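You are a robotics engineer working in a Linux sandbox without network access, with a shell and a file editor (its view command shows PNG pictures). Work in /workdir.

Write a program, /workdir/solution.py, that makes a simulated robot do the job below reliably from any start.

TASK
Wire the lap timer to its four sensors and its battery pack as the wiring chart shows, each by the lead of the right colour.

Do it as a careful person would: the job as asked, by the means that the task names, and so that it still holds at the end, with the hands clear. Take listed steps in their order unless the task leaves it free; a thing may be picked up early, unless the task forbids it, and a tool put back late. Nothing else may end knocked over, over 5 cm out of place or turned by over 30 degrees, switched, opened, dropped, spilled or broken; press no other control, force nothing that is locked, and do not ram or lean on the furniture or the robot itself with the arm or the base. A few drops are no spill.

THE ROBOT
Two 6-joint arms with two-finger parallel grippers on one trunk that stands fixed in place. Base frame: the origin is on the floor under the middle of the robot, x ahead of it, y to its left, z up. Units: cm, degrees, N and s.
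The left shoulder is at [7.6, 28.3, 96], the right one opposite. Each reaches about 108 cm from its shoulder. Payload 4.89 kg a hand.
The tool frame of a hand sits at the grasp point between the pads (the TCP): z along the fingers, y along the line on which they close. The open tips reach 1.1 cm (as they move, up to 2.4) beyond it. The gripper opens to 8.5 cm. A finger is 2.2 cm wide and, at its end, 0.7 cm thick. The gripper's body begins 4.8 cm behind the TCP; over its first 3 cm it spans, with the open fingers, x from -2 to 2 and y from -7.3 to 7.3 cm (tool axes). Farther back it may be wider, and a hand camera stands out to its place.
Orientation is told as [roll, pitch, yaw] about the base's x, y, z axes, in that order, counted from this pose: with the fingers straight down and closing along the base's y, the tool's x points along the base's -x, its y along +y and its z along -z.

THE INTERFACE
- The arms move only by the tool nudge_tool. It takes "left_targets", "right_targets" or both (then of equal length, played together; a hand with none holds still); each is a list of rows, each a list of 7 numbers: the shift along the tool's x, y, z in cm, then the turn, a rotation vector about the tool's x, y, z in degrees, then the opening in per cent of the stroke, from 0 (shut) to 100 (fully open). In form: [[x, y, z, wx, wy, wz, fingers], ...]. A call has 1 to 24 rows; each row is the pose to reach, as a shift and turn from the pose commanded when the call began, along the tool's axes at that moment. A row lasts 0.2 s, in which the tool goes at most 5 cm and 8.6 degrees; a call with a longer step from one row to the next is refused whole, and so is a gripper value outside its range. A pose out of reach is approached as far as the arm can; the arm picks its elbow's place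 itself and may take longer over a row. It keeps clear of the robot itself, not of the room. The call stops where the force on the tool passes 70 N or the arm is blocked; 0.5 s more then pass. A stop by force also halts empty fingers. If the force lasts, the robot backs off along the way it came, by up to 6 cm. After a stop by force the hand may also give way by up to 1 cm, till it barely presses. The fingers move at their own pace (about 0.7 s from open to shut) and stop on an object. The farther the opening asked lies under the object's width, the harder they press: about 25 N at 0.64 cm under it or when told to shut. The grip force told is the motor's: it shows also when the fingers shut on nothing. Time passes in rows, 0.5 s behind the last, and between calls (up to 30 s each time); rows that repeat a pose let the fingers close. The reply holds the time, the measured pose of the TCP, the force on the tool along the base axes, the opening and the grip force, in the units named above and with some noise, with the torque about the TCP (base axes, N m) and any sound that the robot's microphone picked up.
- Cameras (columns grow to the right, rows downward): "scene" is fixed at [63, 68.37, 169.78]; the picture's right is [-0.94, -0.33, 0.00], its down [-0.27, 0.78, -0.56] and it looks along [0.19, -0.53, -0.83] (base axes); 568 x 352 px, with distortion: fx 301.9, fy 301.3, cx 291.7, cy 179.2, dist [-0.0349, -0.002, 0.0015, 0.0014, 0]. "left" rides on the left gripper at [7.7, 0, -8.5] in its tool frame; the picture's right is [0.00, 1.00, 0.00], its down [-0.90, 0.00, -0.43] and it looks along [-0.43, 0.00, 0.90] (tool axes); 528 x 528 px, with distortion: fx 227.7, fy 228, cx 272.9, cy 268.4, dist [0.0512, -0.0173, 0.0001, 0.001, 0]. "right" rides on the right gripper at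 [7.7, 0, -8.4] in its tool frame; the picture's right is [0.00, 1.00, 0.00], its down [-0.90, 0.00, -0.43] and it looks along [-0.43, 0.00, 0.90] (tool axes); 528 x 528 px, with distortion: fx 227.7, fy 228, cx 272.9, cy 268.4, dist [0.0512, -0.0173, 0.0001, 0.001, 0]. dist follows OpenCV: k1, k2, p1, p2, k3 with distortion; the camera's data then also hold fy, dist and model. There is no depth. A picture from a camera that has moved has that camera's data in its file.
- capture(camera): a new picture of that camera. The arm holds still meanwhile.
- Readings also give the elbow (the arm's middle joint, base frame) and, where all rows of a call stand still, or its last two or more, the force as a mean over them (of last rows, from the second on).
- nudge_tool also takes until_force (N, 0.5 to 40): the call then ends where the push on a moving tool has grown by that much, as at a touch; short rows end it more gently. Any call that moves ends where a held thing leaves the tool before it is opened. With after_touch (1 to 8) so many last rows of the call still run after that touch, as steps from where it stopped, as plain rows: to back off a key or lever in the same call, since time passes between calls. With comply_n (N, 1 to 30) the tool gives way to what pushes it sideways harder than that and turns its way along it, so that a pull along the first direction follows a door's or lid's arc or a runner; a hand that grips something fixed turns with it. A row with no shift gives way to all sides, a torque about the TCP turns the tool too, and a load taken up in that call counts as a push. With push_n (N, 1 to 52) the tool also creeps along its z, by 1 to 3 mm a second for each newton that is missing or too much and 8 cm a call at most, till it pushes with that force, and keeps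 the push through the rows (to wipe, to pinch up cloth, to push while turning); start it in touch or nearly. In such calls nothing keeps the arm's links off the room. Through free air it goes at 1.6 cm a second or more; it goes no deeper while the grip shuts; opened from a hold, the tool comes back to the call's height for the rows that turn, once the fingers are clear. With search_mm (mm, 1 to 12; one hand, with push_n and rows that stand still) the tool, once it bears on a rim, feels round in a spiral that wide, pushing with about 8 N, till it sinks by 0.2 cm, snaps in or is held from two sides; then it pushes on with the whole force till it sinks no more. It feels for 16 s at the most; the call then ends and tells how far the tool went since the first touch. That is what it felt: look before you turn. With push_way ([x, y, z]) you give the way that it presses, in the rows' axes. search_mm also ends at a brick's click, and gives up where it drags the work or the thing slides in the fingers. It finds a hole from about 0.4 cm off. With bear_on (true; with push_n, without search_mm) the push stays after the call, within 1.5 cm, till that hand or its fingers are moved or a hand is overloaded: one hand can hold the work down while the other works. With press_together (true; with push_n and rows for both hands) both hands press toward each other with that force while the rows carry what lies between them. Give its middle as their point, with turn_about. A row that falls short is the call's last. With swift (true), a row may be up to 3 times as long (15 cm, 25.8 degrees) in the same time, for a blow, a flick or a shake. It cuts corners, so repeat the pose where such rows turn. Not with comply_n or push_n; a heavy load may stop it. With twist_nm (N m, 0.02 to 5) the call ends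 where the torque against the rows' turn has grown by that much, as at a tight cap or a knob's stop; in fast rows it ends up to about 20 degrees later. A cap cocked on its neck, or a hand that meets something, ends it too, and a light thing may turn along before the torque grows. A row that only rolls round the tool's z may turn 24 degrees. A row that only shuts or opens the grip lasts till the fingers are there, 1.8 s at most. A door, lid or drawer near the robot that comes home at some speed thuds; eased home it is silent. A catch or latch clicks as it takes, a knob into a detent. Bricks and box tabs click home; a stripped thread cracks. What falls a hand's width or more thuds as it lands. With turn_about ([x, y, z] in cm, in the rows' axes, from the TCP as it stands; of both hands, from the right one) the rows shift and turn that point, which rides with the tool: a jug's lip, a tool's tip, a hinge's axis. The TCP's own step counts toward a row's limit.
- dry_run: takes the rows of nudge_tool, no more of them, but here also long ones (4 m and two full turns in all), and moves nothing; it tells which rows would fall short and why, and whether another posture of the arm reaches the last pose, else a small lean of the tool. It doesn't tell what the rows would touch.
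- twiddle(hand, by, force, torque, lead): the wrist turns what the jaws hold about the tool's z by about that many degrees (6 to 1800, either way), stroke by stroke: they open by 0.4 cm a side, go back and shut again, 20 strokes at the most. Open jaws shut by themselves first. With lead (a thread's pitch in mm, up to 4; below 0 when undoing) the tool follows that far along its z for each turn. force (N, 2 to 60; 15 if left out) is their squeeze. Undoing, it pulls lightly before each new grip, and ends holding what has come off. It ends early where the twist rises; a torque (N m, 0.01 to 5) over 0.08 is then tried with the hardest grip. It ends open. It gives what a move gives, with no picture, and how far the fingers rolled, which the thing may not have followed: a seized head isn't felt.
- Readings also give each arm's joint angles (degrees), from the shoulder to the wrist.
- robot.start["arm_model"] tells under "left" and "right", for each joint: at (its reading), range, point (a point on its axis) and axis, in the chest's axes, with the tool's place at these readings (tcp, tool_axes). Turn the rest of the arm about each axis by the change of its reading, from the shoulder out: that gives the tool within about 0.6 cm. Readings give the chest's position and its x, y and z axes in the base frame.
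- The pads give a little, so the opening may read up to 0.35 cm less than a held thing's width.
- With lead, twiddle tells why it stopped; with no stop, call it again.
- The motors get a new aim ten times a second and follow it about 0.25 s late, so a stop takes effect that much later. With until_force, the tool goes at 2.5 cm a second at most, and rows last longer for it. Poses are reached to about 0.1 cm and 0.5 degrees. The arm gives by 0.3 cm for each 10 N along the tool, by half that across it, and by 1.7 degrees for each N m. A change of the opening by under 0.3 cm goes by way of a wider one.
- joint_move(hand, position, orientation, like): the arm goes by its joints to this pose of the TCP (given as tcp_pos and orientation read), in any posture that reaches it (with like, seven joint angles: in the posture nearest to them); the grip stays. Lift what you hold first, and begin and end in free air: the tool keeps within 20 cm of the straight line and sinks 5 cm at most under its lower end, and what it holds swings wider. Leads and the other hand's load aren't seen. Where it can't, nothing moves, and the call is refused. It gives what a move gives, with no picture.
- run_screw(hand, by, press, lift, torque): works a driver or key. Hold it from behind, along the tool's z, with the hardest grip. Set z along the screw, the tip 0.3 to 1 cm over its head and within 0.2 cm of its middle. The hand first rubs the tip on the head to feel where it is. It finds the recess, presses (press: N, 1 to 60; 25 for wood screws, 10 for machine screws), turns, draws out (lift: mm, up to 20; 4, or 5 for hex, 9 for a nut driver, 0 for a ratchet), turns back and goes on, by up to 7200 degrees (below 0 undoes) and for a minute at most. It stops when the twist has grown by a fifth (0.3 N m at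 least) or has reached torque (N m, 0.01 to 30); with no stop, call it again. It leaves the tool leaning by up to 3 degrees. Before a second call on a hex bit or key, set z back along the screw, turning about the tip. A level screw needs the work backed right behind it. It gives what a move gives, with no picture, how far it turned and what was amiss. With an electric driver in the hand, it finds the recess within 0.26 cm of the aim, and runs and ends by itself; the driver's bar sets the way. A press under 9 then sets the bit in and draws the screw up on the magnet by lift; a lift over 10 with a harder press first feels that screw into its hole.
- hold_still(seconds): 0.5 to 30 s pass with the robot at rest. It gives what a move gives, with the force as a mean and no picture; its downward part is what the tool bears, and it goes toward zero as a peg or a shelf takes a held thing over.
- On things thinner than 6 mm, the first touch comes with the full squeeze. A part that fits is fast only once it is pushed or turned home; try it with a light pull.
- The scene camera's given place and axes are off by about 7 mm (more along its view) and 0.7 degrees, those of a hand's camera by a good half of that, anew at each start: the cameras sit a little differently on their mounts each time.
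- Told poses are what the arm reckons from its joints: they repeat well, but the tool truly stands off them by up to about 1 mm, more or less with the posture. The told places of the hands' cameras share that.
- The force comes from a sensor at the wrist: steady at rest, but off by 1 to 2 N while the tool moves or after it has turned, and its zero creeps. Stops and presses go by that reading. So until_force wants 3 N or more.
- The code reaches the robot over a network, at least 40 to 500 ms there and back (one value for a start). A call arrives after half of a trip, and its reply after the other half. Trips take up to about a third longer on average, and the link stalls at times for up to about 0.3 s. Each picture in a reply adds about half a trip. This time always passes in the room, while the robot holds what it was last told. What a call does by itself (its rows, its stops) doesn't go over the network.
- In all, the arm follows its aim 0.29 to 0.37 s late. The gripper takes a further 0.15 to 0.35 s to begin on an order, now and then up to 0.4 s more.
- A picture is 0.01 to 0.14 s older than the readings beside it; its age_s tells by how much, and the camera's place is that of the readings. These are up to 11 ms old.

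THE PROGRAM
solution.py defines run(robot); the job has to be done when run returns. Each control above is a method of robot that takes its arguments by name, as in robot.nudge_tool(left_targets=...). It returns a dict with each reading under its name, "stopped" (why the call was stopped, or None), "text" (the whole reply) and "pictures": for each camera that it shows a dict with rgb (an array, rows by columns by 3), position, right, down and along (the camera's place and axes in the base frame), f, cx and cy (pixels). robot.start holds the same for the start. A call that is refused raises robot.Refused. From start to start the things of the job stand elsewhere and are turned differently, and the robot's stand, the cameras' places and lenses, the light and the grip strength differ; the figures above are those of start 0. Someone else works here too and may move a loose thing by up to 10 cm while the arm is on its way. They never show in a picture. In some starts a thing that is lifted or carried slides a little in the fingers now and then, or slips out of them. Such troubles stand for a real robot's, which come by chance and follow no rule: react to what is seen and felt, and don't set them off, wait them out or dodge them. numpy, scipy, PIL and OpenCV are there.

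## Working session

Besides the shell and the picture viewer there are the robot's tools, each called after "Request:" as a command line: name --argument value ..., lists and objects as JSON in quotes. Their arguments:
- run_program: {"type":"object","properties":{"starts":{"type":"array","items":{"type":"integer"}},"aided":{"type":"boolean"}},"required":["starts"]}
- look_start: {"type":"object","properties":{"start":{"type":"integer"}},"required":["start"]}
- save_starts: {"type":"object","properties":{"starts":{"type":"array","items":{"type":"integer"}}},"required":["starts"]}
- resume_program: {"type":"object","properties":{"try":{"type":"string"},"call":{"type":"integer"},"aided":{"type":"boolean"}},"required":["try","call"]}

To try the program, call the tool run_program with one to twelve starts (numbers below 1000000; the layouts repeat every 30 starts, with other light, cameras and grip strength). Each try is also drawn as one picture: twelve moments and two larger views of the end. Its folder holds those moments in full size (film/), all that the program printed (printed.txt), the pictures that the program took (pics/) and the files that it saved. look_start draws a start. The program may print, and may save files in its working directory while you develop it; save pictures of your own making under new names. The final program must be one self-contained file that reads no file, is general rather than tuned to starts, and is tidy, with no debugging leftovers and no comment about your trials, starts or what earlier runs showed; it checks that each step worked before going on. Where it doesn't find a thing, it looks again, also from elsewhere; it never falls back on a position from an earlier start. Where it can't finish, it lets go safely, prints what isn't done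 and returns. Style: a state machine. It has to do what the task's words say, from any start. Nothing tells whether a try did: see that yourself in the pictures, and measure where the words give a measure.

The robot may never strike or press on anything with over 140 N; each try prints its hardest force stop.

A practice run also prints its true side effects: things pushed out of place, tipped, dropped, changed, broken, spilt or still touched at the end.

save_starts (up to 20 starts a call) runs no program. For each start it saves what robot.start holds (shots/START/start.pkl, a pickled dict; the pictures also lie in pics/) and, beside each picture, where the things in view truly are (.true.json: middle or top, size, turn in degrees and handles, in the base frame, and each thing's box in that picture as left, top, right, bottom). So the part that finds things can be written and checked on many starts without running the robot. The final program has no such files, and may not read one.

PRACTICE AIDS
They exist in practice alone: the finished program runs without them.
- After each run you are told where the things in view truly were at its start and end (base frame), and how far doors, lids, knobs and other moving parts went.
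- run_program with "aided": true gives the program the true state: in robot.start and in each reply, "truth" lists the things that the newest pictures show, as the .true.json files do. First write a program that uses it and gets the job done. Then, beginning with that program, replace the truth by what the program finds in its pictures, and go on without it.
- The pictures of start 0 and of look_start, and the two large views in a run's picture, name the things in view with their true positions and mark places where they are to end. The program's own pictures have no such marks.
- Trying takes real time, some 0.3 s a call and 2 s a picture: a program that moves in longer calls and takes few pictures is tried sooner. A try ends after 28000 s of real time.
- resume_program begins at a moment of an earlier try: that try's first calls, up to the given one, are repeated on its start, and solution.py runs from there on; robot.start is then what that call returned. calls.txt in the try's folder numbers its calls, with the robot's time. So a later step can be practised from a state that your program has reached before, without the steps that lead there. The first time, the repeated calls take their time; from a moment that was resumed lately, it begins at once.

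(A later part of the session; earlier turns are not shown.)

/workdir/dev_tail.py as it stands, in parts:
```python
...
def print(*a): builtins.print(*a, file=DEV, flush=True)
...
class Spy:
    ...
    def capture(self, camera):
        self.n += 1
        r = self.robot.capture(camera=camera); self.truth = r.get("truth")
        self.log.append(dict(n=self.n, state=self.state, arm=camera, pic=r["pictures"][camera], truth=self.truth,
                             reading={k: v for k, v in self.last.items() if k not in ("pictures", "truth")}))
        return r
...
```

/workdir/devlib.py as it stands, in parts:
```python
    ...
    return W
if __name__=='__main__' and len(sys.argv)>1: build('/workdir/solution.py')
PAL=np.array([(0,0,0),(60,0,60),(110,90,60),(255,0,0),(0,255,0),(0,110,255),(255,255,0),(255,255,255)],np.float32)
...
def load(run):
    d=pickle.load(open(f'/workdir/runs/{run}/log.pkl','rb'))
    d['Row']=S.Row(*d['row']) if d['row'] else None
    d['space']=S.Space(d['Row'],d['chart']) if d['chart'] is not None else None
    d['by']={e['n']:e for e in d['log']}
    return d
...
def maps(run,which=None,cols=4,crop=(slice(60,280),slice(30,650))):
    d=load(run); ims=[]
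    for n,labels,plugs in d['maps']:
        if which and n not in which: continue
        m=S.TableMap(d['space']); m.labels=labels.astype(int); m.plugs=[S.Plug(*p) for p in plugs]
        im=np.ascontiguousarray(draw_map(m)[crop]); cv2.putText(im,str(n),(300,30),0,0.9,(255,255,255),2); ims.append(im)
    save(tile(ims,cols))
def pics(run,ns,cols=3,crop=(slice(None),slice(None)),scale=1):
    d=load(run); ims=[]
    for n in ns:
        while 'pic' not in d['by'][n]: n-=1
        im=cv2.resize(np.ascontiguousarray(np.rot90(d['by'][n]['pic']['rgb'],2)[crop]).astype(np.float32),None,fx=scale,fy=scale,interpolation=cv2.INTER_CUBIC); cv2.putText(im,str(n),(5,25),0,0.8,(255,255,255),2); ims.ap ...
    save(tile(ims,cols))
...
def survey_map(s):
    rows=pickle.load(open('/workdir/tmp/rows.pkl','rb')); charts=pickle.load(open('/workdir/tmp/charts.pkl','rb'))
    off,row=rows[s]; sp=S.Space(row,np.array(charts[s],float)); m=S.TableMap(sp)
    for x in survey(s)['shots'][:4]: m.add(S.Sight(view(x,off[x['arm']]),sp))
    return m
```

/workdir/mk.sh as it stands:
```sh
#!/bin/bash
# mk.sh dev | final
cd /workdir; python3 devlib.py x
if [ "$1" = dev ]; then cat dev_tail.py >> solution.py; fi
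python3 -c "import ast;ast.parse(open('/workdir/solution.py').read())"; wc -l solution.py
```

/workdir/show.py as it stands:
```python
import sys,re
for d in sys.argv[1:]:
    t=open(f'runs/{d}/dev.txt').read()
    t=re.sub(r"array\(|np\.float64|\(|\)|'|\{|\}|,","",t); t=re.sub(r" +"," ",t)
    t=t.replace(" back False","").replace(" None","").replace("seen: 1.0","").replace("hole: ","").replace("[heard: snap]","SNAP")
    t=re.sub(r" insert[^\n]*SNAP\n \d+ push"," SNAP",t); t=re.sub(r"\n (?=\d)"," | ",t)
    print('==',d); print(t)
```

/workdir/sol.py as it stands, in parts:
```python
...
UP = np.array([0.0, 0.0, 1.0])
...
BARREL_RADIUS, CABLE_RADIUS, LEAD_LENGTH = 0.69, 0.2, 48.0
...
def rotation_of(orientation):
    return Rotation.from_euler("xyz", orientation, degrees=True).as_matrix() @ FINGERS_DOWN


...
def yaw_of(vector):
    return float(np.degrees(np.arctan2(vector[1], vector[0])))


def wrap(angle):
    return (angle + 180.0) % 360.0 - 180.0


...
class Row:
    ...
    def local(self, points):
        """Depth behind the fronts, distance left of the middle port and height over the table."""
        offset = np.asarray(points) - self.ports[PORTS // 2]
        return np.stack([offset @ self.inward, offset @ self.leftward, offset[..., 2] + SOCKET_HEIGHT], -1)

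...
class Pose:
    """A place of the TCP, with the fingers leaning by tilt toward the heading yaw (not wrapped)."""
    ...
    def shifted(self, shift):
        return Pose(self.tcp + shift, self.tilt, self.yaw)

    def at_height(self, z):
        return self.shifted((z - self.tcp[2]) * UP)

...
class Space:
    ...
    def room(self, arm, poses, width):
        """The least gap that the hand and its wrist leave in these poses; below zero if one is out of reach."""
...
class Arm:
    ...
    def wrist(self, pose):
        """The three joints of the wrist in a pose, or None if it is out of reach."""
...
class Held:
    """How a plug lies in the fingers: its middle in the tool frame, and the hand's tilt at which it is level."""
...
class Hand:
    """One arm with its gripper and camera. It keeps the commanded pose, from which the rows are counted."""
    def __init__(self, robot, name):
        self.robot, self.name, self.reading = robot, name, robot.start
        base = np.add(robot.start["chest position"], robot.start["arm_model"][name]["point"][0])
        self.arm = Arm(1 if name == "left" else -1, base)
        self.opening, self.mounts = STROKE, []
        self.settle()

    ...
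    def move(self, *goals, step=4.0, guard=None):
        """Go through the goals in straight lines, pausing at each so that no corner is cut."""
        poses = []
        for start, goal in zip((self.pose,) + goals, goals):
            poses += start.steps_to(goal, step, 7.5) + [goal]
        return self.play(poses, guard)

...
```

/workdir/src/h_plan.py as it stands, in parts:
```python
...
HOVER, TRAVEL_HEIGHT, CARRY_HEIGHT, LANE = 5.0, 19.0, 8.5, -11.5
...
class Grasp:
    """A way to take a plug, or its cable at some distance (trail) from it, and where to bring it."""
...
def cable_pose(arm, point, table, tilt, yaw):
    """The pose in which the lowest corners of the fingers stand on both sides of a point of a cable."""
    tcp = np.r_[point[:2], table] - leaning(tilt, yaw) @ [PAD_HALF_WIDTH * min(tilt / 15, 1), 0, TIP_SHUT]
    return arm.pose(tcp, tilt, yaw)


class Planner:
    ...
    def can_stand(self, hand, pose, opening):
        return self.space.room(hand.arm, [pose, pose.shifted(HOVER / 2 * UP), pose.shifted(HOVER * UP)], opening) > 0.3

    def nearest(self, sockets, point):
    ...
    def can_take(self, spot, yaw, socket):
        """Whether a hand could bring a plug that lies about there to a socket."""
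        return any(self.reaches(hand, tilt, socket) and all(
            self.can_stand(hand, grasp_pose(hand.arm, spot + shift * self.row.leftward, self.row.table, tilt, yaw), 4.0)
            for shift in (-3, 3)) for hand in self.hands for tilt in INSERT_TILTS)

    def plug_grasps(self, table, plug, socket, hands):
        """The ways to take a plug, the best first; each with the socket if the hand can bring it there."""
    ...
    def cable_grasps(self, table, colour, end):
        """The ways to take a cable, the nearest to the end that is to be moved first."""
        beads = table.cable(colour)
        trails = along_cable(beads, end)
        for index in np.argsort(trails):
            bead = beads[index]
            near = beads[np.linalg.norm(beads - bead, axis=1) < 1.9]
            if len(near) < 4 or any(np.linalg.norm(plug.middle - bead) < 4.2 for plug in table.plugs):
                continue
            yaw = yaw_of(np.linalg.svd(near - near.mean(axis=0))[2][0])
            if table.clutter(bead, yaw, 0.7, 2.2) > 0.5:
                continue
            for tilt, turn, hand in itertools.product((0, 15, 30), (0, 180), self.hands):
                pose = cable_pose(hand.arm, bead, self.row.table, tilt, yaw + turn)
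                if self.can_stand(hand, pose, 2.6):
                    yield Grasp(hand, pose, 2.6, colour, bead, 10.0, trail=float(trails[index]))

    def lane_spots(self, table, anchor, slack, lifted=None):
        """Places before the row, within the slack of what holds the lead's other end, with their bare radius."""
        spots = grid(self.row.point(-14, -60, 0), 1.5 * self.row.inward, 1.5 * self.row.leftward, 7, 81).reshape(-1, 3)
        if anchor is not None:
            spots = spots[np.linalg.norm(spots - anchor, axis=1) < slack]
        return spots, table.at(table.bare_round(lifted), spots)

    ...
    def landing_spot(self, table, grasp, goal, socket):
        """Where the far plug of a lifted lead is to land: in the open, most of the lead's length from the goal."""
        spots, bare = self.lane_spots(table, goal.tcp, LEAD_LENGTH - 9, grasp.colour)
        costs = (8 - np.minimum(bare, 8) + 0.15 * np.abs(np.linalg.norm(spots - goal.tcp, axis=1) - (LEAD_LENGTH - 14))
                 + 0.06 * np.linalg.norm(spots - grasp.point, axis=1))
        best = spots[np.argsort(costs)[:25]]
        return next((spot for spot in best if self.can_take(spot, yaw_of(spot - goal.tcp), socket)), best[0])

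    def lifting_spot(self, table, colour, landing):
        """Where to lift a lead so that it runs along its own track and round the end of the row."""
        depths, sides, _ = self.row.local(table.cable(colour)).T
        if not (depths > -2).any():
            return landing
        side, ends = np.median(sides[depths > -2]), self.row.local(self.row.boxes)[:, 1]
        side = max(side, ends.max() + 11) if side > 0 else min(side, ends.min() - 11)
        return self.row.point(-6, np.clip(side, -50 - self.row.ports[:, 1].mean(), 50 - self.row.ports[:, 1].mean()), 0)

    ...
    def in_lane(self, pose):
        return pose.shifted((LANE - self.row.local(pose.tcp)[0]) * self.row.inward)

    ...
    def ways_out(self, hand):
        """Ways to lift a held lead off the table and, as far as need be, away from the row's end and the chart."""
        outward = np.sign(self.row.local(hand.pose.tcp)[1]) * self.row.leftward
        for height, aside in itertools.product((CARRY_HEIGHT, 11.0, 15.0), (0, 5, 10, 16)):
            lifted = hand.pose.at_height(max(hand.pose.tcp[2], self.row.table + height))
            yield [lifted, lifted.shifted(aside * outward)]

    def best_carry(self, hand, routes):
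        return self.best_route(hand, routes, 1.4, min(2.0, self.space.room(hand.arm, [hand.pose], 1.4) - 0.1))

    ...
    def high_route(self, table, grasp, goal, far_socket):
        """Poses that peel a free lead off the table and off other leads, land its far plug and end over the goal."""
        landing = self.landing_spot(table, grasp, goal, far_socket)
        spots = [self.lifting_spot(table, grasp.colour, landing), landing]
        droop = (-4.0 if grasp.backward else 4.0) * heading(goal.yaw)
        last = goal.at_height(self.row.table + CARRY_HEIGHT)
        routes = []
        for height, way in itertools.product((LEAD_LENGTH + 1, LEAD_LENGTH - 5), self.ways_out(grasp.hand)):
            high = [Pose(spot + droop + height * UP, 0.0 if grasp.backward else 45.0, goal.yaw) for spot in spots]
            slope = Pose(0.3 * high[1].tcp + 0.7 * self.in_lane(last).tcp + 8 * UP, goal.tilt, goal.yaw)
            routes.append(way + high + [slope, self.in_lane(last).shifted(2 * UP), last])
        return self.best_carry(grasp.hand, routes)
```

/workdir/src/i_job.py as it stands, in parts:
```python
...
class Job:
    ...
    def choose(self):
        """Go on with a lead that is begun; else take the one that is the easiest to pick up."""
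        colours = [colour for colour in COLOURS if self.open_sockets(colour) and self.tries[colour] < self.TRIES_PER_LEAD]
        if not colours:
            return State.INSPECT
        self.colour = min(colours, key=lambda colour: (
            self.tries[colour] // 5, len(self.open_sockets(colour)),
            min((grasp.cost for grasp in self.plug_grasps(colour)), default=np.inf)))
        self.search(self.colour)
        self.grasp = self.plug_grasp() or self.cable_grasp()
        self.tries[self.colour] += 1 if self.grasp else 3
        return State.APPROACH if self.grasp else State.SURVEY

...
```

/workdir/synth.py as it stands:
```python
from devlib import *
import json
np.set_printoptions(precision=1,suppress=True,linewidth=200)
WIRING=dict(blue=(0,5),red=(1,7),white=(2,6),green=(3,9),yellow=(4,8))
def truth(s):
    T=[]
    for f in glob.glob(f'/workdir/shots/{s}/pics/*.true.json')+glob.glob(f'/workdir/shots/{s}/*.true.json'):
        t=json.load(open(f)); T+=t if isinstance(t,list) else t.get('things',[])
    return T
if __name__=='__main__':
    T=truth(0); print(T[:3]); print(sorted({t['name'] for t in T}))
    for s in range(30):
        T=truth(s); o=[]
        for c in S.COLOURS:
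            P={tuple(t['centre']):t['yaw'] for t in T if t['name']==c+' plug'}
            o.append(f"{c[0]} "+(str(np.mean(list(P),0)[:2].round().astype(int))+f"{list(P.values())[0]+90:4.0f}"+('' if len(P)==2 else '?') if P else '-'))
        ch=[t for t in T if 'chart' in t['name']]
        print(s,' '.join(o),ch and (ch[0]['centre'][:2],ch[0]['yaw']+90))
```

```bash
cd /workdir && python3 - <<'EOF'
p='/workdir/src/h_plan.py'; s=open(p).read()
s=s.replace('''        return self.space.room(hand.arm, [pose, pose.shifted(HOVER / 2 * UP), pose.shifted(HOVER * UP)], opening) > 0.3
''','''        """Whether a hand can go straight down to a pose on the table, and up from it again."""
        return self.space.room(hand.arm, [pose.shifted(rise * UP) for rise in (0.0, 3.0, 6.5)], opening) > 0.3
''')
old=s[s.index('            for tilt, turn, hand in itertools.product((0, 15, 30)'):s.index('    def lane_spots')]
new='''            hands = sorted(self.hands, key=lambda hand: abs(hand.arm.base[1] - bead[1]))
            for hand, skew, tilt, turn in itertools.product(hands, (0, 20, -20, 40, -40), (0, 15, 30), (0, 180)):
                pose, opening = cable_pose(hand.arm, bead, self.row.table, tilt, wrap(2 * yaw) / 2 + skew + turn), 2.6 + abs(skew) / 60
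                if self.can_stand(hand, pose, opening):
                    yield Grasp(hand, pose, opening, colour, bead, 10.0, trail=float(trails[index]))
                    break

'''
s=s.replace(old,new)
old=s[s.index('        best = spots[np.argsort(costs)[:25]]'):s.index('    def lifting_spot')]
new='''        within = (spot for spot in spots[np.argsort(costs)] if grasp.hand.arm.wrist(self.high_pose(grasp, spot)) is not None)
        best = list(itertools.islice(within, 25))
        return next(itertools.chain((spot for spot in best if self.can_take(spot, yaw_of(spot - goal.tcp), socket)), best), None)

    def high_pose(self, grasp, spot):
        """The pose in which the far plug of a held lead hangs just over a spot."""
        droop = (-4.0 if grasp.backward else 4.0) * self.row.inward
        return Pose(spot + droop + (LEAD_LENGTH + 1) * UP, 25.0 if grasp.backward else 45.0, self.row.yaw)

'''
s=s.replace(old,new)
old=s[s.index('        spots = [self.lifting_spot'):]
new='''        if landing is None:
            return None
        high = [self.high_pose(grasp, spot) for spot in (self.lifting_spot(table, grasp.colour, landing), landing)]
        last = goal.at_height(self.row.table + CARRY_HEIGHT)
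        slope = Pose(0.3 * high[1].tcp + 0.7 * self.in_lane(last).tcp + 8 * UP, goal.tilt, goal.yaw)
        return self.best_carry(grasp.hand, [way + high + [slope, self.in_lane(last).shifted(2 * UP), last]
                                            for way in self.ways_out(grasp.hand)])
'''
s=s.replace(old,new); open(p,'w').write(s)
p='/workdir/src/i_job.py'; s=open(p).read()
s=s.replace('''            min((grasp.cost for grasp in self.plug_grasps(colour)), default=np.inf)))''','''            min((grasp.cost + 0.1 * self.row.local(grasp.point)[0] for grasp in self.plug_grasps(colour)), default=np.inf)))''')
s=s.replace("else take the one that is the easiest to pick up.","else take one that is easy to pick up and lies near the front.")
open(p,'w').write(s)
EOF
python3 t_plan.py | grep -E "^[0-9]|low|None|NO" | cut -c1-90
```

```text
1 r:l P t20 c0.5 s1 [-2,36,49] [-3,38,49]
2 r:l P t15 c6.3 sNone [-10,30,49] [-13,20,49]
   g:l C4 t30 c10.0 sNone low
5 r:l P t25 c0.2 s1 [-2,38,49] [-1,36,49]
   y:r C12 t30 c10.0 sNone low
6 r:l P t20 c3.2 s1 [-2,30,49] [-1,37,49]
   g:l P t40 c4.0 sNone [-2,32,49] [-1,52,49]
8 r:l P t20 c0.0 s1 [-2,30,49] [-1,36,49]
12 r:l P t20 c0.3 s1 [-2,38,49] [-5,41,49]
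14 r:l P t20 c0.0 s1 [-2,31,49] [-7,36,49]
17 r:l P t20 c0.0 s1 [-2,31,49] [-4,38,49]
   y:r C4 t30 c10.0 sNone low
22 r:l P t0 c5.0 sNone [-10,30,49] [-9,33,49]
23 r:l P t15 c2.8 s1 [-2,30,49] [-4,32,49]
   b:r C17 t0 c10.0 sNone low
   y:r P t10 c4.5 sNone [-10,-37,49] [-13,-12,49]
24 r:l P t20 c0.0 s1 [-2,30,49] [-4,33,49]
   y:r P t0 c4.0 sNone [-2,-37,49] [-6,-14,49]
27 r:l P t20 c2.8 s1 [-2,31,49] [-1,37,49]
   y:r C4 t30 c10.0 sNone low
```

```bash
cd /workdir
./mk.sh dev
```

```text
1520 solution.py
```

Request:
run_program --starts '[1,14,2,27]' --aided true

```text
start 1: the program ran to its end; ended at 1193 s after 429 calls; force stops 0; side effects: none; picture: runs/013_start1/film.png
truly, at the start (base frame, cm): blue lead middle [91.2, -45.8, 74.4]; blue plug middle [104.9, -48.7, 74.7], turned -111.0 degrees; blue plug middle [102.6, -54.0, 74.7], turned -111.0 degrees; red lead middle [72.8, 29.8, 74.3]; red plug middle [86.5, 32.5, 74.7], turned -90.0 degrees; red plug middle [86.5, 26.8, 74.7], turned -90.0 degrees; white lead middle [96.3, 44.3, 74.3]; white plug middle [109.5, 39.6, 74.7], turned -121.0 degrees; white plug middle [106.5, 34.7, 74.7], turned -121.0 degrees; green lead middle [94.5, 28.0, 74.5]; green plug middle [108.1, 23.9, 74.6], turned -123.0 degrees; green plug middle [105.0, 19.0, 74.6], turned -123.0 degrees; yellow lead middle [93.5, -48.6, 74.3]; yellow plug middle [102.7, -38.1, 74.7], turned -57.0 degrees; yellow plug middle [106.3, -42.8, 74.7], turned -53.0 degrees
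truly, at the end (base frame, cm): blue lead middle [68.2, 7.3, 75.9]; blue plug middle [80.6, 0.8, 77.6], turned 90.0 degrees; blue plug middle [80.6, 13.0, 77.6], turned -90.0 degrees; red lead middle [72.8, 9.1, 76.4]; red plug middle [80.3, 24.0, 74.8], turned -174.0 degrees; red plug middle [80.6, -2.6, 77.5], turned -90.0 degrees; white lead middle [68.2, 0.8, 75.6]; white plug middle [80.6, -6.0, 77.6], turned -90.0 degrees; white plug middle [80.6, 6.5, 77.6], turned -90.0 degrees; green lead middle [71.7, 5.6, 74.8]; green plug middle [82.6, 23.8, 74.6], turned -41.0 degrees; green plug middle [80.6, -9.4, 77.6], turned -90.0 degrees; yellow lead middle [68.3, -18.8, 76.0]; yellow plug middle [80.5, -12.8, 77.7], turned 89.0 degrees; yellow plug middle [80.6, -26.0, 77.6], turned -90.0 degrees; wiring chart middle [103.1, -11.6, 92.3], turned -73.0 degrees
CRASH

start 14: the program ran to its end; ended at 942 s after 315 calls; force stops 0; side effects: none; picture: runs/013_start14/film.png
truly, at the start (base frame, cm): blue lead middle [82.3, -51.0, 74.4]; blue plug middle [94.6, -44.8, 74.7], turned -72.0 degrees; blue plug middle [96.5, -50.4, 74.7], turned -76.0 degrees; red lead middle [76.9, 28.3, 74.3]; red plug middle [90.9, 29.6, 74.7], turned -97.0 degrees; red plug middle [90.2, 23.9, 74.7], turned -97.0 degrees; white lead middle [81.3, 49.3, 74.3]; white plug middle [94.6, 53.6, 74.7], turned -84.0 degrees; white plug middle [95.2, 47.8, 74.7], turned -84.0 degrees; green lead middle [88.8, 37.1, 74.3]; green plug middle [101.5, 43.0, 74.7], turned -77.0 degrees; green plug middle [102.8, 37.3, 74.7], turned -77.0 degrees; yellow lead middle [88.9, -46.3, 74.3]; yellow plug middle [98.7, -36.7, 74.7], turned -61.0 degrees; yellow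 plug middle [102.3, -41.5, 74.7], turned -57.0 degrees
truly, at the end (base frame, cm): blue lead middle [68.4, 11.0, 75.5]; blue plug middle [80.6, 5.8, 77.6], turned -90.0 degrees; blue plug middle [80.6, 18.0, 77.5], turned -89.0 degrees; red lead middle [71.1, -9.2, 75.6]; red plug middle [80.6, 2.4, 77.6], turned -90.0 degrees; red plug middle [80.6, -14.5, 77.6], turned -90.0 degrees; white lead middle [68.4, 3.8, 76.4]; white plug middle [80.6, 11.5, 77.6], turned -90.0 degrees; white plug middle [80.6, -1.0, 77.6], turned 90.0 degrees; green lead middle [69.7, -16.2, 76.6]; green plug middle [80.6, -4.4, 77.6], turned -90.0 degrees; green plug middle [80.6, -27.5, 77.5], turned 90.0 degrees; yellow lead middle [68.4, -15.7, 75.5]; yellow plug middle [80.6, -21.0, 77.6], turned -90.0 degrees; yellow plug middle [80.6, -7.8, 77.6], turned -89.0 degrees
{'red': 2, 'green': 5, 'blue': 2, 'yellow': 2, 'white': 2} 10

start 2: the program ran to its end; ended at 964 s after 327 calls; force stops 0; side effects: none; picture: runs/013_start2/film.png
truly, at the start (base frame, cm): blue lead middle [74.9, -57.6, 74.3]; blue plug middle [86.7, -50.2, 74.7], turned -70.0 degrees; blue plug middle [88.7, -55.6, 74.7], turned -70.0 degrees; red lead middle [77.5, 18.8, 74.3]; red plug middle [87.8, 20.4, 74.7], turned -53.0 degrees; red plug middle [91.3, 15.7, 74.7], turned -53.0 degrees; white lead middle [78.5, 44.9, 74.3]; white plug middle [92.5, 45.7, 74.7], turned -99.0 degrees; white plug middle [91.6, 40.0, 74.7], turned -99.0 degrees; green lead middle [94.5, 21.7, 74.3]; green plug middle [105.9, 22.0, 74.7], turned -70.0 degrees; green plug middle [107.9, 16.6, 74.7], turned -70.0 degrees; yellow lead middle [87.3, -41.4, 74.3]; yellow plug middle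 [101.3, -40.7, 74.7], turned -99.0 degrees; yellow plug middle [100.3, -46.4, 74.7], turned -99.0 degrees
truly, at the end (base frame, cm): blue lead middle [68.4, 6.6, 75.3]; blue plug middle [80.6, 0.8, 77.6], turned -90.0 degrees; blue plug middle [80.6, 13.0, 77.6], turned -90.0 degrees; red lead middle [69.8, -11.5, 76.2]; red plug middle [80.6, -2.6, 77.6], turned -89.0 degrees; red plug middle [80.6, -19.5, 77.6], turned 90.0 degrees; white lead middle [68.2, 0.6, 75.4]; white plug middle [80.6, -6.0, 77.6], turned -90.0 degrees; white plug middle [80.6, 6.5, 77.5], turned -90.0 degrees; green lead middle [69.5, 5.3, 75.5]; green plug middle [72.3, 23.2, 74.7], turned 32.0 degrees; green plug middle [80.6, -9.4, 77.6], turned -90.0 degrees; yellow lead middle [70.4, -15.8, 75.5]; yellow plug middle [80.6, -12.8, 77.5], turned -90.0 degrees; yellow plug middle [80.6, -26.0, 77.5], turned -90.0 degrees
{'red': 3, 'green': 14, 'blue': 2, 'yellow': 2, 'white': 2} 9

start 27: the program ran to its end; ended at 949 s after 326 calls; force stops 0; side effects: none; picture: runs/013_start27/film.png
truly, at the start (base frame, cm): blue lead middle [78.7, -33.9, 74.3]; blue plug middle [92.5, -31.4, 74.7], turned -92.0 degrees; blue plug middle [92.3, -37.2, 74.7], turned -92.0 degrees; red lead middle [81.5, 33.2, 74.3]; red plug middle [94.5, 28.1, 74.7], turned -123.0 degrees; red plug middle [91.3, 23.3, 74.7], turned -123.0 degrees; white lead middle [96.2, 39.4, 74.3]; white plug middle [109.9, 42.4, 74.7], turned -90.0 degrees; white plug middle [109.9, 36.6, 74.7], turned -90.0 degrees; green lead middle [90.2, 26.4, 74.5]; green plug middle [104.0, 28.4, 74.7], turned -95.0 degrees; green plug middle [103.4, 22.6, 74.7], turned -95.0 degrees; yellow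 lead middle [95.9, -31.2, 74.4]; yellow plug middle [109.7, -32.0, 74.7], turned -105.0 degrees; yellow plug middle [108.2, -37.6, 74.7], turned -105.0 degrees
truly, at the end (base frame, cm): blue lead middle [68.6, 10.9, 75.6]; blue plug middle [80.6, 18.0, 77.6], turned 90.0 degrees; blue plug middle [80.6, 5.8, 77.6], turned -90.0 degrees; red lead middle [70.7, -9.0, 76.0]; red plug middle [80.6, 2.4, 77.6], turned -89.0 degrees; red plug middle [80.6, -14.5, 77.5], turned -91.0 degrees; white lead middle [68.6, 9.0, 76.1]; white plug middle [80.6, -1.0, 77.6], turned -90.0 degrees; white plug middle [80.6, 11.5, 77.6], turned -90.0 degrees; green lead middle [70.5, -16.4, 76.5]; green plug middle [80.6, -4.4, 77.6], turned -90.0 degrees; green plug middle [80.6, -27.5, 77.6], turned 89.0 degrees; yellow lead middle [68.8, -12.8, 76.5]; yellow plug middle [80.6, -7.8, 77.6], turned 91.0 degrees; yellow plug middle [80.6, -21.0, 77.6], turned -90.0 degrees
{'red': 2, 'green': 2, 'blue': 4, 'yellow': 3, 'white': 2} 10
```

```bash
cd /workdir; sed -i 's/^    print(.==.,d); print(t)/    t=re.sub(r"aim [^|]*?rise:","aim",t); t=re.sub(r" wall=\\d+","",t); t=t.replace("stopped in row","stop"); t=re.sub(r"(left|right) hand: the force on the tool changed by as much as was asked[^|]*","FORCE ",t)\n    print("==",d); print(t)/' show.py; python3 show.py 013_start1 013_start2
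```

```text
== 013_start1
blue: 0 5 red: 1 7 white: 2 6 green: 3 9 yellow: 4 8 [81.98 -5.8 77.56] [103.46 -11.25 74.07 16.79] [5 4]
34 t=61 red left plug [86.43 26.93] tilt 20 yaw -2 cost 0.5 1 | 41 picked w: 1.4 dz: 0.11 cost: 0.5 tilt: 20.0 | 47 aim 0.13 pitch: -1.21 | 49 SNAP gap: -1.06
66 t=168 red left cable 6 [82.37 31.53] tilt 0 yaw 53 cost 10.0 [72.41 31.68] 53
red lead: the fingers shut to 0.00 cm | 73 picked w: 0.0 dz: 0.09 cost: 10.0 tilt: 0.0
82 t=202 red left plug [86.12 34.6 ] tilt 20 yaw -150 cost 4.6 7
red lead: it is not where it was seen
100 t=246 red left plug [86.09 34.58] tilt 20 yaw -146 cost 4.2 7
red lead: it keeps shifting
127 t=311 red left cable 9 [80.79 29.44] tilt 0 yaw 54 cost 10.0 [67.92 27.17] 54
red lead: the fingers shut to 0.00 cm | 134 picked w: 0.0 dz: 0.1 cost: 10.0 tilt: 0.0
143 t=344 green left plug [105.33 19.57] tilt 30 yaw -34 cost 0.5 3 | 150 picked w: 1.27 dz: 0.07 cost: 0.5 tilt: 30.0 | 156 aim 0.03 pitch: 0.6 | 158 SNAP gap: -1.11
165 t=433 green right plug [82.89 27.29] tilt 35 yaw 42 cost 1.6 9
green lead: it is not where it was seen
175 t=455 green right plug [82.9 27.27] tilt 35 yaw 40 cost 3.4 9
green lead: it is not where it was seen
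185 t=478 green left cable 10 [76.87 18.87] tilt 30 yaw 60 cost 10.0 [67.85 1.45] 60
green lead: it is not where it was seen
194 t=497 green left cable 13 [75.44 16.63] tilt 0 yaw 56 cost 10.0 [67.97 -1.33] 56
green lead: it is not where it was seen
203 t=515 yellow right plug [106.01 -42.63] tilt 30 yaw 34 cost 0.5 8 | 210 picked w: 1.4 dz: 0.0 cost: 0.5 tilt: 30.0 | 216 aim 0.03 pitch: -0.6 | 218 SNAP gap: -0.86
225 t=607 yellow right plug [ 79.63 -46.97] tilt 20 yaw -74 cost 2.5 4 | 234 picked w: 1.27 dz: 0.43 cost: 2.4 tilt: 20.0 | 238 aim -0.87 pitch: -27.62 | 241 push gap: -0.95 | 244 aim 0.8 pitch: 24.29 | 247 SNAP gap: -1.51
254 t=688 blue right plug [ 91.94 -55.35] tilt 20 yaw -26 cost 1.3 0 | 261 picked w: 1.33 dz: 0.04 cost: 0.0 tilt: 20.0 | 267 aim 0.05 pitch: -0.3 | 269 push gap: 0.1 | 272 aim -0.03 pitch: 0.6 | 274 SNAP gap: -0.92
281 t=787 blue right plug [ 71.74 -31.41] tilt 20 yaw -74 cost 0.0 5 | 288 picked w: 1.33 dz: 0.05 cost: 0.0 tilt: 20.0 | 295 aim -0.09 pitch: -1.21 | 297 SNAP gap: -0.97
304 t=854 white left plug [106.43 34.71] tilt 30 yaw -30 cost 0.5 6 | 311 picked w: 1.4 dz: 0.07 cost: 0.5 tilt: 30.0 | 317 aim 0.05 pitch: -1.21 | 319 SNAP gap: -1.2
326 t=944 white left plug [78.77 41.96] tilt 20 yaw 60 cost 0.0 2 | 333 picked w: 1.27 dz: 0.08 cost: 0.0 tilt: 20.0 | 340 aim -0.03 pitch: -0.6 | 342 SNAP gap: -1.12
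349 t=1013 red left cable 18 [74.63 20.43] tilt 0 yaw 24 cost 10.0 [73.95 10.68] 24 | 356 picked w: 0.31 dz: 0.1 cost: 10.0 tilt: 0.0
368 t=1061 green left plug [82.37 24.04] tilt 20 yaw 52 cost 9.0 [74.37 24.18] 0
green lead: the fingers did not get down beside it | 372 picked w: 2.94 dz: 1.26 cost: 9.0 tilt: 20.0
379 t=1085 red left plug [80.2 23.84] tilt 15 yaw 86 cost 10.1 [74.54 22.68] 0
red lead: the fingers did not get down beside it | 383 picked w: 2.88 dz: 1.25 cost: 9.25 tilt: 15.0
390 t=1109 green right plug [82.31 23.9 ] tilt 25 yaw 50 cost 9.1 9
green lead: it is not where it was seen
400 t=1130 red left plug [80.26 23.85] tilt 15 yaw 86 cost 11.7 [74.54 24.18] 0
red lead: the fingers did not get down beside it | 404 picked w: 2.91 dz: 1.25 cost: 9.35 tilt: 15.0
411 t=1155 red left cable 21 [69.48 15.13] tilt 0 yaw -37 cost 10.0 [ 68. -14.83] -37
red lead: it is not where it was seen
420 t=1173 red left cable 24 [66.49 15.52] tilt 0 yaw 36 cost 10.0 [ 72.5 -11.82] 36
red lead: it is not where it was seen
Traceback most recent call last:
 File "solution.py" line 1516 in run
 try: job.run
 ~~~~~~~^^
 File "solution.py" line 1501 in run
 state = getattrself name
 File "solution.py" line 1256 in choose
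 self.grasp = self.plug_grasp or self.cable_grasp
 ~~~~~~~~~~~~~~~~^^
 File "solution.py" line 1297 in cable_grasp
 grasp.spot = self.planner.tug_spotself.table grasp end anchor
 ~~~~~~~~~~~~~~~~~~~~~^^^^^^^^^^^^^^^^^^^^^^^^^^^^^^^^
 File "solution.py" line 1024 in tug_spot
 spots bare = self.lane_spotstable anchor LEAD_LENGTH - 6 - grasp.trail
 ~~~~~~~~~~~~~~~^^^^^^^^^^^^^^^^^^^^^^^^^^^^^^^^^^^^^^^^^^^^^^
 File "solution.py" line 986 in lane_spots
 return spots table.attable.bare_roundlifted spots
 ~~~~~~~~^^^^^^^^^^^^^^^^^^^^^^^^^^^^^^^^^
 File "solution.py" line 728 in at
 return sampleimage.astypenp.float32 cells[... ::-1] cv2.INTER_NEAREST
 File "solution.py" line 117 in sample
 values = cv2.remapimage padded[... 0].copy padded[... 1].copy interpolation
cv2.error: OpenCV4.12.0 /io/opencv/modules/imgproc/src/imgwarp.cpp:1703: error: -215:Assertion failed !_map1.empty in function remap



== 013_start2
blue: 0 5 red: 1 7 white: 2 6 green: 3 9 yellow: 4 8 [81.98 -5.93 77.49] [105.69 -11.15 73.89 16.85] [5 4]
34 t=56 blue right plug [ 86.76 -50.2 ] tilt 20 yaw 20 cost 0.0 0 | 41 picked w: 1.41 dz: 0.12 cost: 0.0 tilt: 20.0 | 47 aim 0.03 pitch: 0.6 | 49 SNAP gap: -1.13
56 t=142 blue right plug [ 72.18 -33.81] tilt 20 yaw -68 cost 0.0 5 | 63 picked w: 1.32 dz: 0.12 cost: 0.0 tilt: 20.0 | 70 aim -0.05 pitch: -0.3 | 72 SNAP gap: -1.15
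79 t=206 white left plug [91.65 39.91] tilt 20 yaw -10 cost 0.0 6 | 86 picked w: 1.41 dz: 0.16 cost: 0.0 tilt: 20.0 | 92 aim 0.04 pitch: 0.9 | 94 SNAP gap: -1.2
101 t=288 white left plug [82.02 38.91] tilt 20 yaw 52 cost 0.0 2 | 108 picked w: 1.32 dz: 0.16 cost: 0.0 tilt: 20.0 | 114 aim 0.0 pitch: 0.0 | 116 SNAP gap: -1.12
123 t=353 yellow right plug [100.49 -46.54] tilt 20 yaw -12 cost 0.0 8 | 130 picked w: 1.41 dz: 0.17 cost: 0.0 tilt: 20.0 | 136 aim 0.03 pitch: -1.21 | 138 SNAP gap: -1.08
145 t=441 yellow right plug [ 70.66 -47.38] tilt 20 yaw -70 cost 0.0 4 | 152 picked w: 1.41 dz: 0.14 cost: 0.0 tilt: 20.0 | 159 aim 0.19 pitch: 0.3 | 161 SNAP gap: -0.87
168 t=499 red left plug [87.7 20.4] tilt 15 yaw -144 back True cost 5.6 [77.53 27.69] -135 | 176 picked w: 1.41 dz: 0.34 cost: 5.75 tilt: 15.0
200 t=600 red left plug [76.89 27.1 ] tilt 20 yaw 20 cost 0.0 1 | 207 picked w: 1.32 dz: 0.16 cost: 0.0 tilt: 20.0 | 213 aim 0.06 pitch: 0.0 | 215 SNAP gap: -1.03
222 t=681 red left plug [72.03 34.66] tilt 20 yaw 30 cost 0.0 7 | 229 picked w: 1.32 dz: 0.14 cost: 0.0 tilt: 20.0 | 234 aim -0.04 pitch: -1.81 | 236 SNAP gap: -1.03
245 t=748 green left cable 8 [99.88 16.46] tilt 30 yaw -25 cost 10.0 [76.67 34.67] -25 | 252 picked w: 0.23 dz: 0.2 cost: 10.0 tilt: 30.0
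265 t=808 green left plug [84.26 31.1 ] tilt 20 yaw -2 cost 0.0 3 | 272 picked w: 1.32 dz: 0.14 cost: 0.0 tilt: 20.0 | 278 aim 0.12 pitch: 0.0 | 280 SNAP gap: -1.0
287 t=890 green left plug [75.19 25.31] tilt 20 yaw -100 cost 3.0 [69.86 22.55] 0 | 295 picked w: 1.41 dz: 0.15 cost: 3.0 tilt: 20.0
311 t=938 green right plug [72.33 23.1 ] tilt 25 yaw 120 cost 0.6 9
green lead: it is not where it was seen
317 t=950 green right plug [72.32 23.09] tilt 25 yaw 120 cost 2.5 9
green lead: the hand did not get over it
320 t=952 green
321 t=952 green
322 t=952 green
Not done: the green leads.
end 327 t=964 red: 3 green: 14 blue: 2 yellow: 2 white: 2
```

```bash
cd /workdir && python3 show.py 013_start14 013_start27 | grep -vE "SNAP gap: [-0-9.]+$" ; python3 -c "
from devlib import *
maps('013_start1',[34,66,143,165,225,254,326,349,368],3,(slice(80,280),slice(80,600)))"
```

```text
== 013_start14
blue: 0 5 red: 1 7 white: 2 6 green: 3 9 yellow: 4 8 [81.95 -1.04 77.61] [109.05 -1.1 74.2 -9.89] [5 4]
233 t=740 green right plug [68.27 34.4 ] tilt 25 yaw 82 cost 0.6 9 | 241 picked w: 1.27 dz: 0.04 cost: 0.3 tilt: 20.0
green lead: there is no room to carry it
248 t=771 green right plug [68.1 34.39] tilt 20 yaw 80 cost 2.3 9 | 256 picked w: 1.27 dz: 0.03 cost: 0.55 tilt: 25.0
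green lead: there is no room to carry it
263 t=802 green left cable 4 [67.25 30.23] tilt 0 yaw 81 cost 10.0 [74.08 26. ] 81 | 270 picked w: 0.27 dz: 0.06 cost: 10.0 tilt: 0.0
All five leads are plugged in.
end 315 t=942 red: 2 green: 5 blue: 2 yellow: 2 white: 2

== 013_start27
blue: 0 5 red: 1 7 white: 2 6 green: 3 9 yellow: 4 8 [81.99 -1. 77.47] [104.87 -3.24 73.85 2.52] [5 4]
34 t=55 blue right plug [ 92.35 -37.26] tilt 20 yaw -2 cost 0.4 0 | 41 picked w: 1.41 dz: 0.07 cost: 0.5 tilt: 20.0 | 42 carry stop 12 right hand: the held thing left the tool; the commanded pose is now th [heard: thud]
blue lead: it slipped in the fingers
164 t=472 blue right plug [ 81.08 -34.15] tilt 20 yaw 94 back True cost 4.6 [ 71.78 -28.77] 135 | 171 picked w: 1.35 dz: 0.05 cost: 4.0 tilt: 20.0
251 t=729 yellow right cable 28 [ 87.71 -32.24] tilt 30 yaw 110 cost 10.0 [ 72.67 -52.25] 110 | 259 picked w: 0.24 dz: 0.06 cost: 10.0 tilt: 30.0
All five leads are plugged in.
end 326 t=948 red: 2 green: 2 blue: 4 yellow: 3 white: 2
```

View /workdir/tmp/a.png

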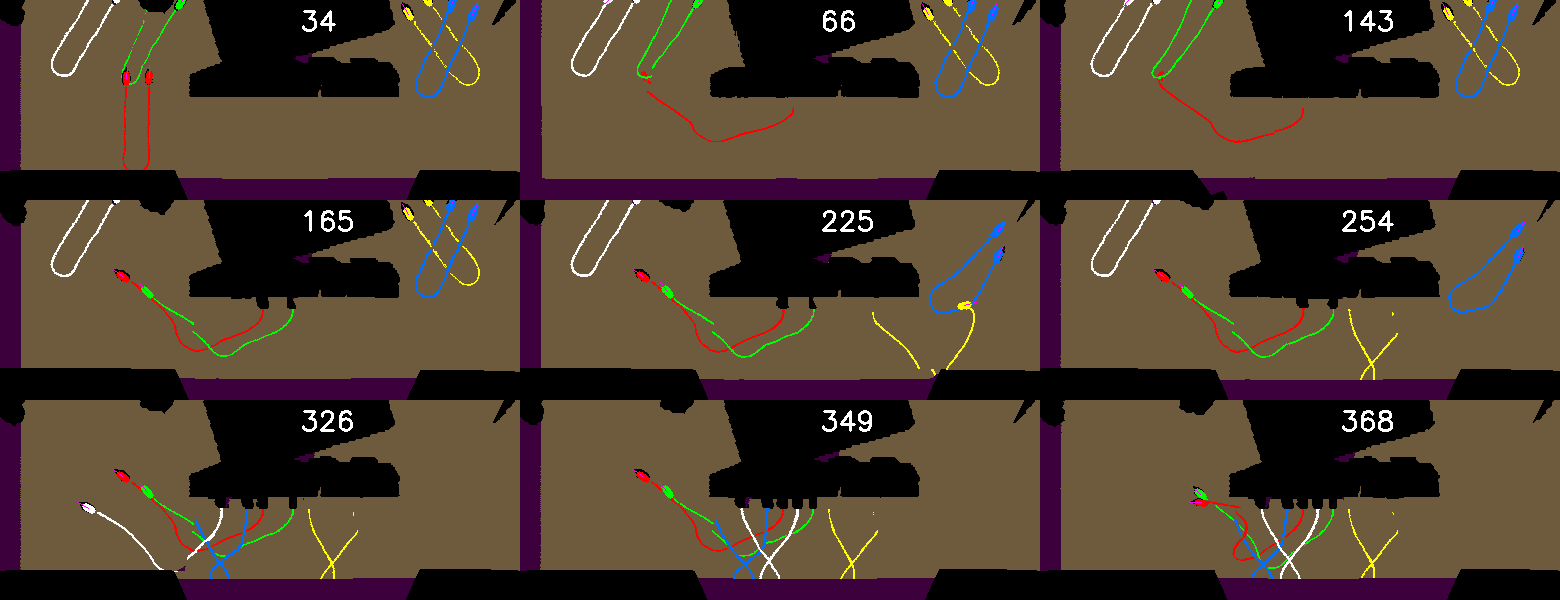

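```bash
cd /workdir && cat > t_land.py <<'EOF'
from devlib import *
np.set_printoptions(linewidth=200,precision=1,suppress=True)
for run in sys.argv[1:]:
    d=load(run); row=d['Row']; apex=None; tr=None
    for e in d['log']:
        if e['state']=='carry' and 'kw' in e:
            a='left' if 'left_targets' in e['kw'] else 'right'
            prev=d['by'][e['n']-1]['reading']; p0=np.array(prev[a+'_tcp_pos']); R=S.rotation_of(prev[a+'_orientation'])
            P=p0+np.array(e['kw'][a+'_targets'])[:,:3]@R.T
            hi=P[P[:,2]>row.table+47.5]
            if len(hi): apex=hi[-1]; first=hi[0] if tr is None else tr; tr=first
        if 'pic' in e and e['state'] in('approach','insert'): col=e['colour']
        if 'pic' in e and e['state']=='survey' and apex is not None:
            T=[t for t in e['truth'] if t['name']==col+' plug' and t['centre'][2]<76]
            if T:
                for t in T: print(run,e['n'],col,'lift',row.local(first),'apex',row.local(apex),'B',row.local(np.array(t['centre'])),t['yaw']+90,t['tilt'])
                apex=tr=None
EOF
python3 t_land.py 013_start1 013_start2 013_start14 013_start27; python3 -c "
from devlib import *
pics('013_start1',[69,86,130,168,188,197,352,238],4,(slice(60,460),slice(64,464)))"
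```

```text
013_start1 53 red lift [-2.  38.5 49. ] apex [-1.4 34.7 47.8] B [ 4.7 39.1  1.9] 147.0 37
013_start1 162 green lift [-2.  34.7 49. ] apex [-7.2 32.9 47.8] B [ 0.8 33.3  1.5] 127.0 56
013_start1 278 blue lift [ -2.  -42.9  48.9] apex [ -5.6 -26.9  47.8] B [-10.  -25.7   0.6] -73.0 90
013_start1 323 white lift [-1.8 50.3 49.1] apex [-1.2 45.2 47.9] B [-2.9 47.6  0.6] 62.0 90
013_start2 53 blue lift [ -2.  -44.1  49. ] apex [ -7.2 -25.5  47.7] B [ -9.7 -28.    0.8] -69.0 90
013_start2 98 white lift [-2.1 49.6 48.9] apex [-1.5 45.  47.7] B [ 0.2 44.9  0.8] 53.0 90
013_start2 142 yellow lift [ -1.9 -37.6  48.9] apex [ -1.4 -52.6  47.8] B [-11.4 -41.4   0.8] -69.0 90
013_start2 197 red lift [-10.1  30.1  48.9] apex [-9.3 54.8 47.7] B [-4.9 33.   0.8] 21.0 90
013_start2 221 red lift [-7.  40.5 49. ] apex [-7.2 39.  47.8] B [-9.7 40.5  0.8] 208.0 90
013_start2 284 green lift [-2. 37. 49.] apex [-4.3 28.6 47.7] B [-6.7 31.3  0.8] 90.0 90
013_start14 53 red lift [-2. 30. 49.] apex [-7.2 34.6 47.7] B [-10.8  25.8   0.6] 68.0 90
013_start14 98 white lift [-2.  48.8 49. ] apex [-1.4 45.1 47.8] B [-2.4 43.1  0.5] 234.0 90
013_start14 142 blue lift [ -1.6 -49.1  49. ] apex [ -5.7 -25.7  47.8] B [ -8.1 -23.5   0.5] -58.0 90
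013_start14 186 yellow lift [ -1.9 -40.6  49. ] apex [ -1.5 -52.6  47.8] B [-11.1 -44.9   0.5] -52.0 90
013_start14 230 green lift [-2.  39.1 49. ] apex [-4.3 28.5 47.8] B [-13.9  35.5   0.5] 79.0 90
013_start27 70 green lift [-1.9 30.  49. ] apex [-7.2 25.6 47.7] B [-6.8 34.2  1.1] 253.0 103
013_start27 117 red lift [-1.8 31.5 49. ] apex [-1.3 36.2 47.8] B [-7.4 23.3  0.8] 55.0 90
013_start27 161 blue lift [ -2.1 -37.5  48.9] apex [ -7.3 -29.8  47.7] B [ -1.  -33.2   1.3] 168.0 63
013_start27 228 white lift [-2.  40.1 49. ] apex [-1.5 45.2 47.8] B [-2.5 39.9  0.7] 48.0 90
013_start27 292 yellow lift [ -1.1 -54.1  48.9] apex [ -1.5 -52.7  47.7] B [ -4.6 -45.8   0.7] 128.0 90
```

View /workdir/tmp/a.png

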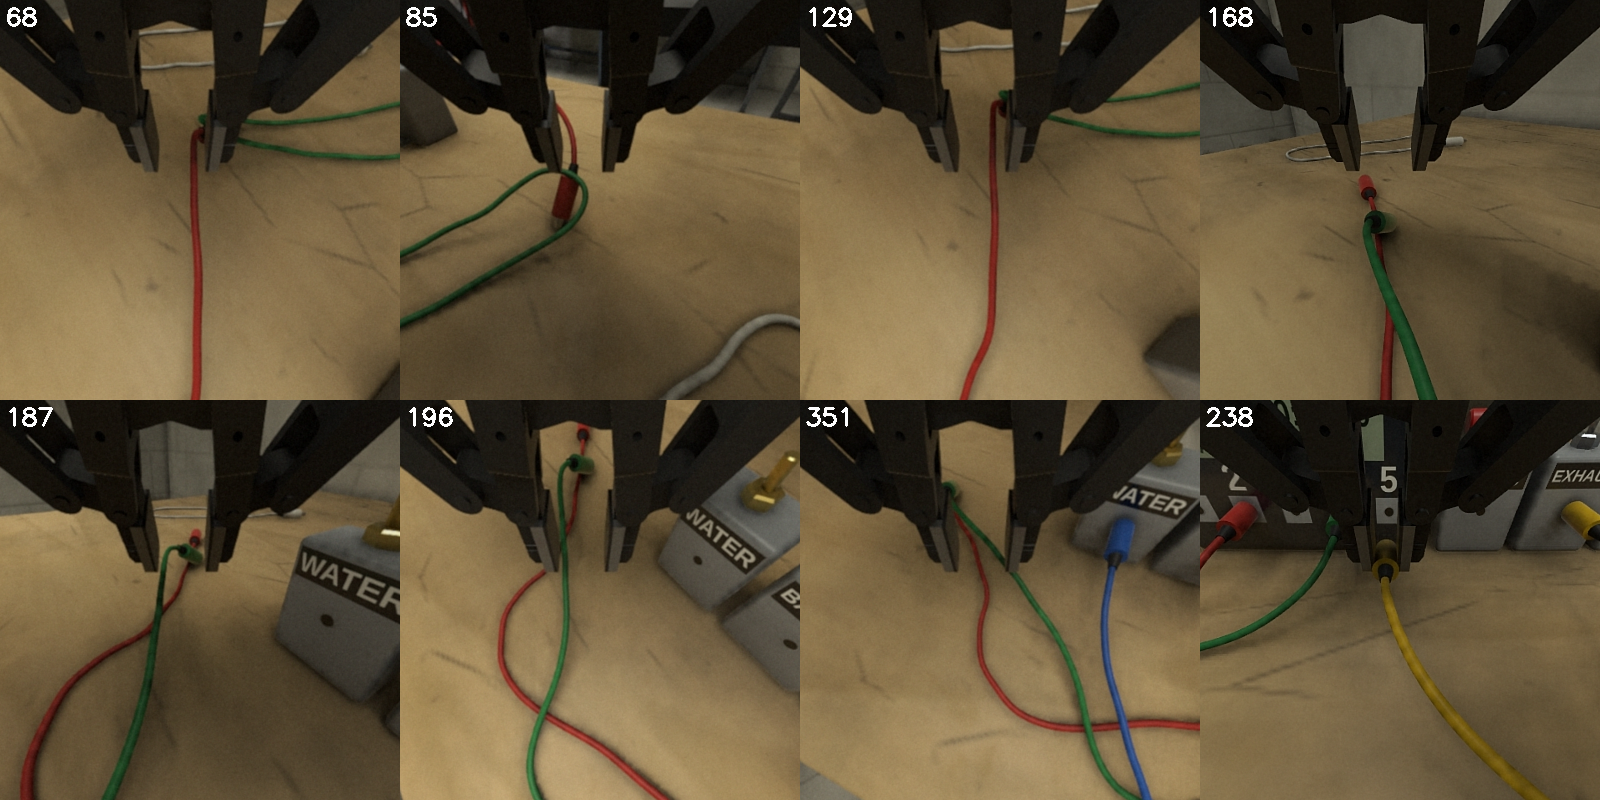

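```bash
cd /workdir
cat > exp_head.py <<'EOF'
import subprocess,sys
src=''.join(open(f'/workdir/src/{n}.py').read()+'\n\n' for n in ('a_head','b_calib','b_hand','e_space','g_arms'))
open('/workdir/solution.py','w').write(src.replace('robot.start["arm_model"][name]["point"][0]','[6.0, 42.0 if name == "left" else -42.0, 0.0]')+open(sys.argv[1]).read())
EOF
cat > tmp/e1.py <<'EOF'
def run(robot):
    h = Hand(robot, "left"); h.opening = 0.0
    def show(tag):
        r = robot.capture(camera="scene")
        print(tag, np.round(h.tcp), [(t["centre"], t["yaw"] + 90, t["tilt"]) for t in r["truth"] if t["name"] == "red plug" and np.linalg.norm(t["centre"] - h.tcp) > 5])
    h.move(h.pose.shifted(6 * UP))
    for z in (40, 49, 54):
        h.move(Pose(np.array([76.0, 36.0, 74.0 + z]), 45.0, 0.0), step=1.5); show(z)
    for a in (10, 20, 35, 50, 65, 80):
        b = np.array([72.0, 36.0 - 8 * min(a / 50, 1), 74.0])
        h.move(Pose(b + 44 * np.array([0, -np.sin(np.radians(a)), np.cos(np.radians(a))]) + [2, 0, 3], 45.0 - a / 3.2, 0.0), step=1.5); show(a)
    h.move(Pose(np.array([75.0, -2.5, 82.5]), 20.0, 0.0), step=1.5); show("end")
EOF
python3 exp_head.py tmp/e1.py
```

```text
(no output)
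```

Request:
resume_program --try "runs/013_start1" --call 41 --aided true

```text
start 1: the program ran to its end; ended at 113 s after 22 calls; force stops 0; side effects: wj red lead b is still touched; picture: runs/014_start1/film.png
truly, at the start (base frame, cm): blue lead middle [91.2, -45.8, 74.4]; blue plug middle [104.9, -48.7, 74.7], turned -111.0 degrees; blue plug middle [102.6, -54.0, 74.7], turned -111.0 degrees; red lead middle [72.8, 29.8, 74.3]; red plug middle [86.5, 32.5, 74.7], turned -90.0 degrees; red plug middle [86.5, 26.8, 74.7], turned -90.0 degrees; white lead middle [96.3, 44.3, 74.3]; white plug middle [109.5, 39.6, 74.7], turned -121.0 degrees; white plug middle [106.5, 34.7, 74.7], turned -121.0 degrees; green lead middle [94.5, 28.0, 74.5]; green plug middle [108.1, 23.9, 74.6], turned -123.0 degrees; green plug middle [105.0, 19.0, 74.6], turned -123.0 degrees; yellow lead middle [93.5, -48.6, 74.3]; yellow plug middle [102.7, -38.1, 74.7], turned -57.0 degrees; yellow plug middle [106.3, -42.8, 74.7], turned -53.0 degrees
truly, at the end (base frame, cm): blue lead middle [91.2, -45.8, 74.4]; blue plug middle [104.9, -48.7, 74.7], turned -111.0 degrees; blue plug middle [102.6, -54.0, 74.7], turned -111.0 degrees; red lead middle [65.4, 1.8, 76.7]; red plug middle [68.9, 19.4, 74.6], turned 170.0 degrees; red plug middle [76.0, -2.6, 80.5], turned -89.0 degrees; white lead middle [96.3, 44.3, 74.3]; white plug middle [109.5, 39.6, 74.7], turned -121.0 degrees; white plug middle [106.5, 34.7, 74.7], turned -121.0 degrees; green lead middle [94.8, 28.7, 74.3]; green plug middle [108.3, 24.0, 74.7], turned -123.0 degrees; green plug middle [105.0, 19.2, 74.7], turned -127.0 degrees; yellow lead middle [93.5, -48.6, 74.3];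 yellow plug middle [102.7, -38.1, 74.7], turned -57.0 degrees; yellow plug middle [106.3, -42.8, 74.7], turned -53.0 degrees; wiring chart middle [103.1, -11.6, 92.3], turned -73.0 degrees
40 [ 76.  36. 114.] [([86.5, 32.5, 74.7], 0.0, 90)]
49 [ 76.  36. 123.] [([84.7, 33.2, 76.0], 150.0, 35)]
54 [ 76.  36. 128.] [([83.1, 33.7, 79.4], 167.0, 17)]
10 [ 74.  27. 120.] [([70.7, 30.2, 76.0], 148.0, 37)]
20 [ 74.  18. 118.] [([71.0, 29.4, 75.6], 125.0, 52)]
35 [ 74.   5. 113.] [([71.1, 26.9, 75.1], 125.0, 66)]
50 [ 74.  -6. 105.] [([70.0, 19.5, 74.6], 79.0, 90)]
65 [ 74. -12.  96.] [([70.0, 19.4, 74.6], 79.0, 90)]
80 [ 74. -15.  85.] [([69.4, 19.3, 74.6], 260.0, 90)]
end [75. -3. 83.] [([68.9, 19.4, 74.6], 260.0, 90)]
```

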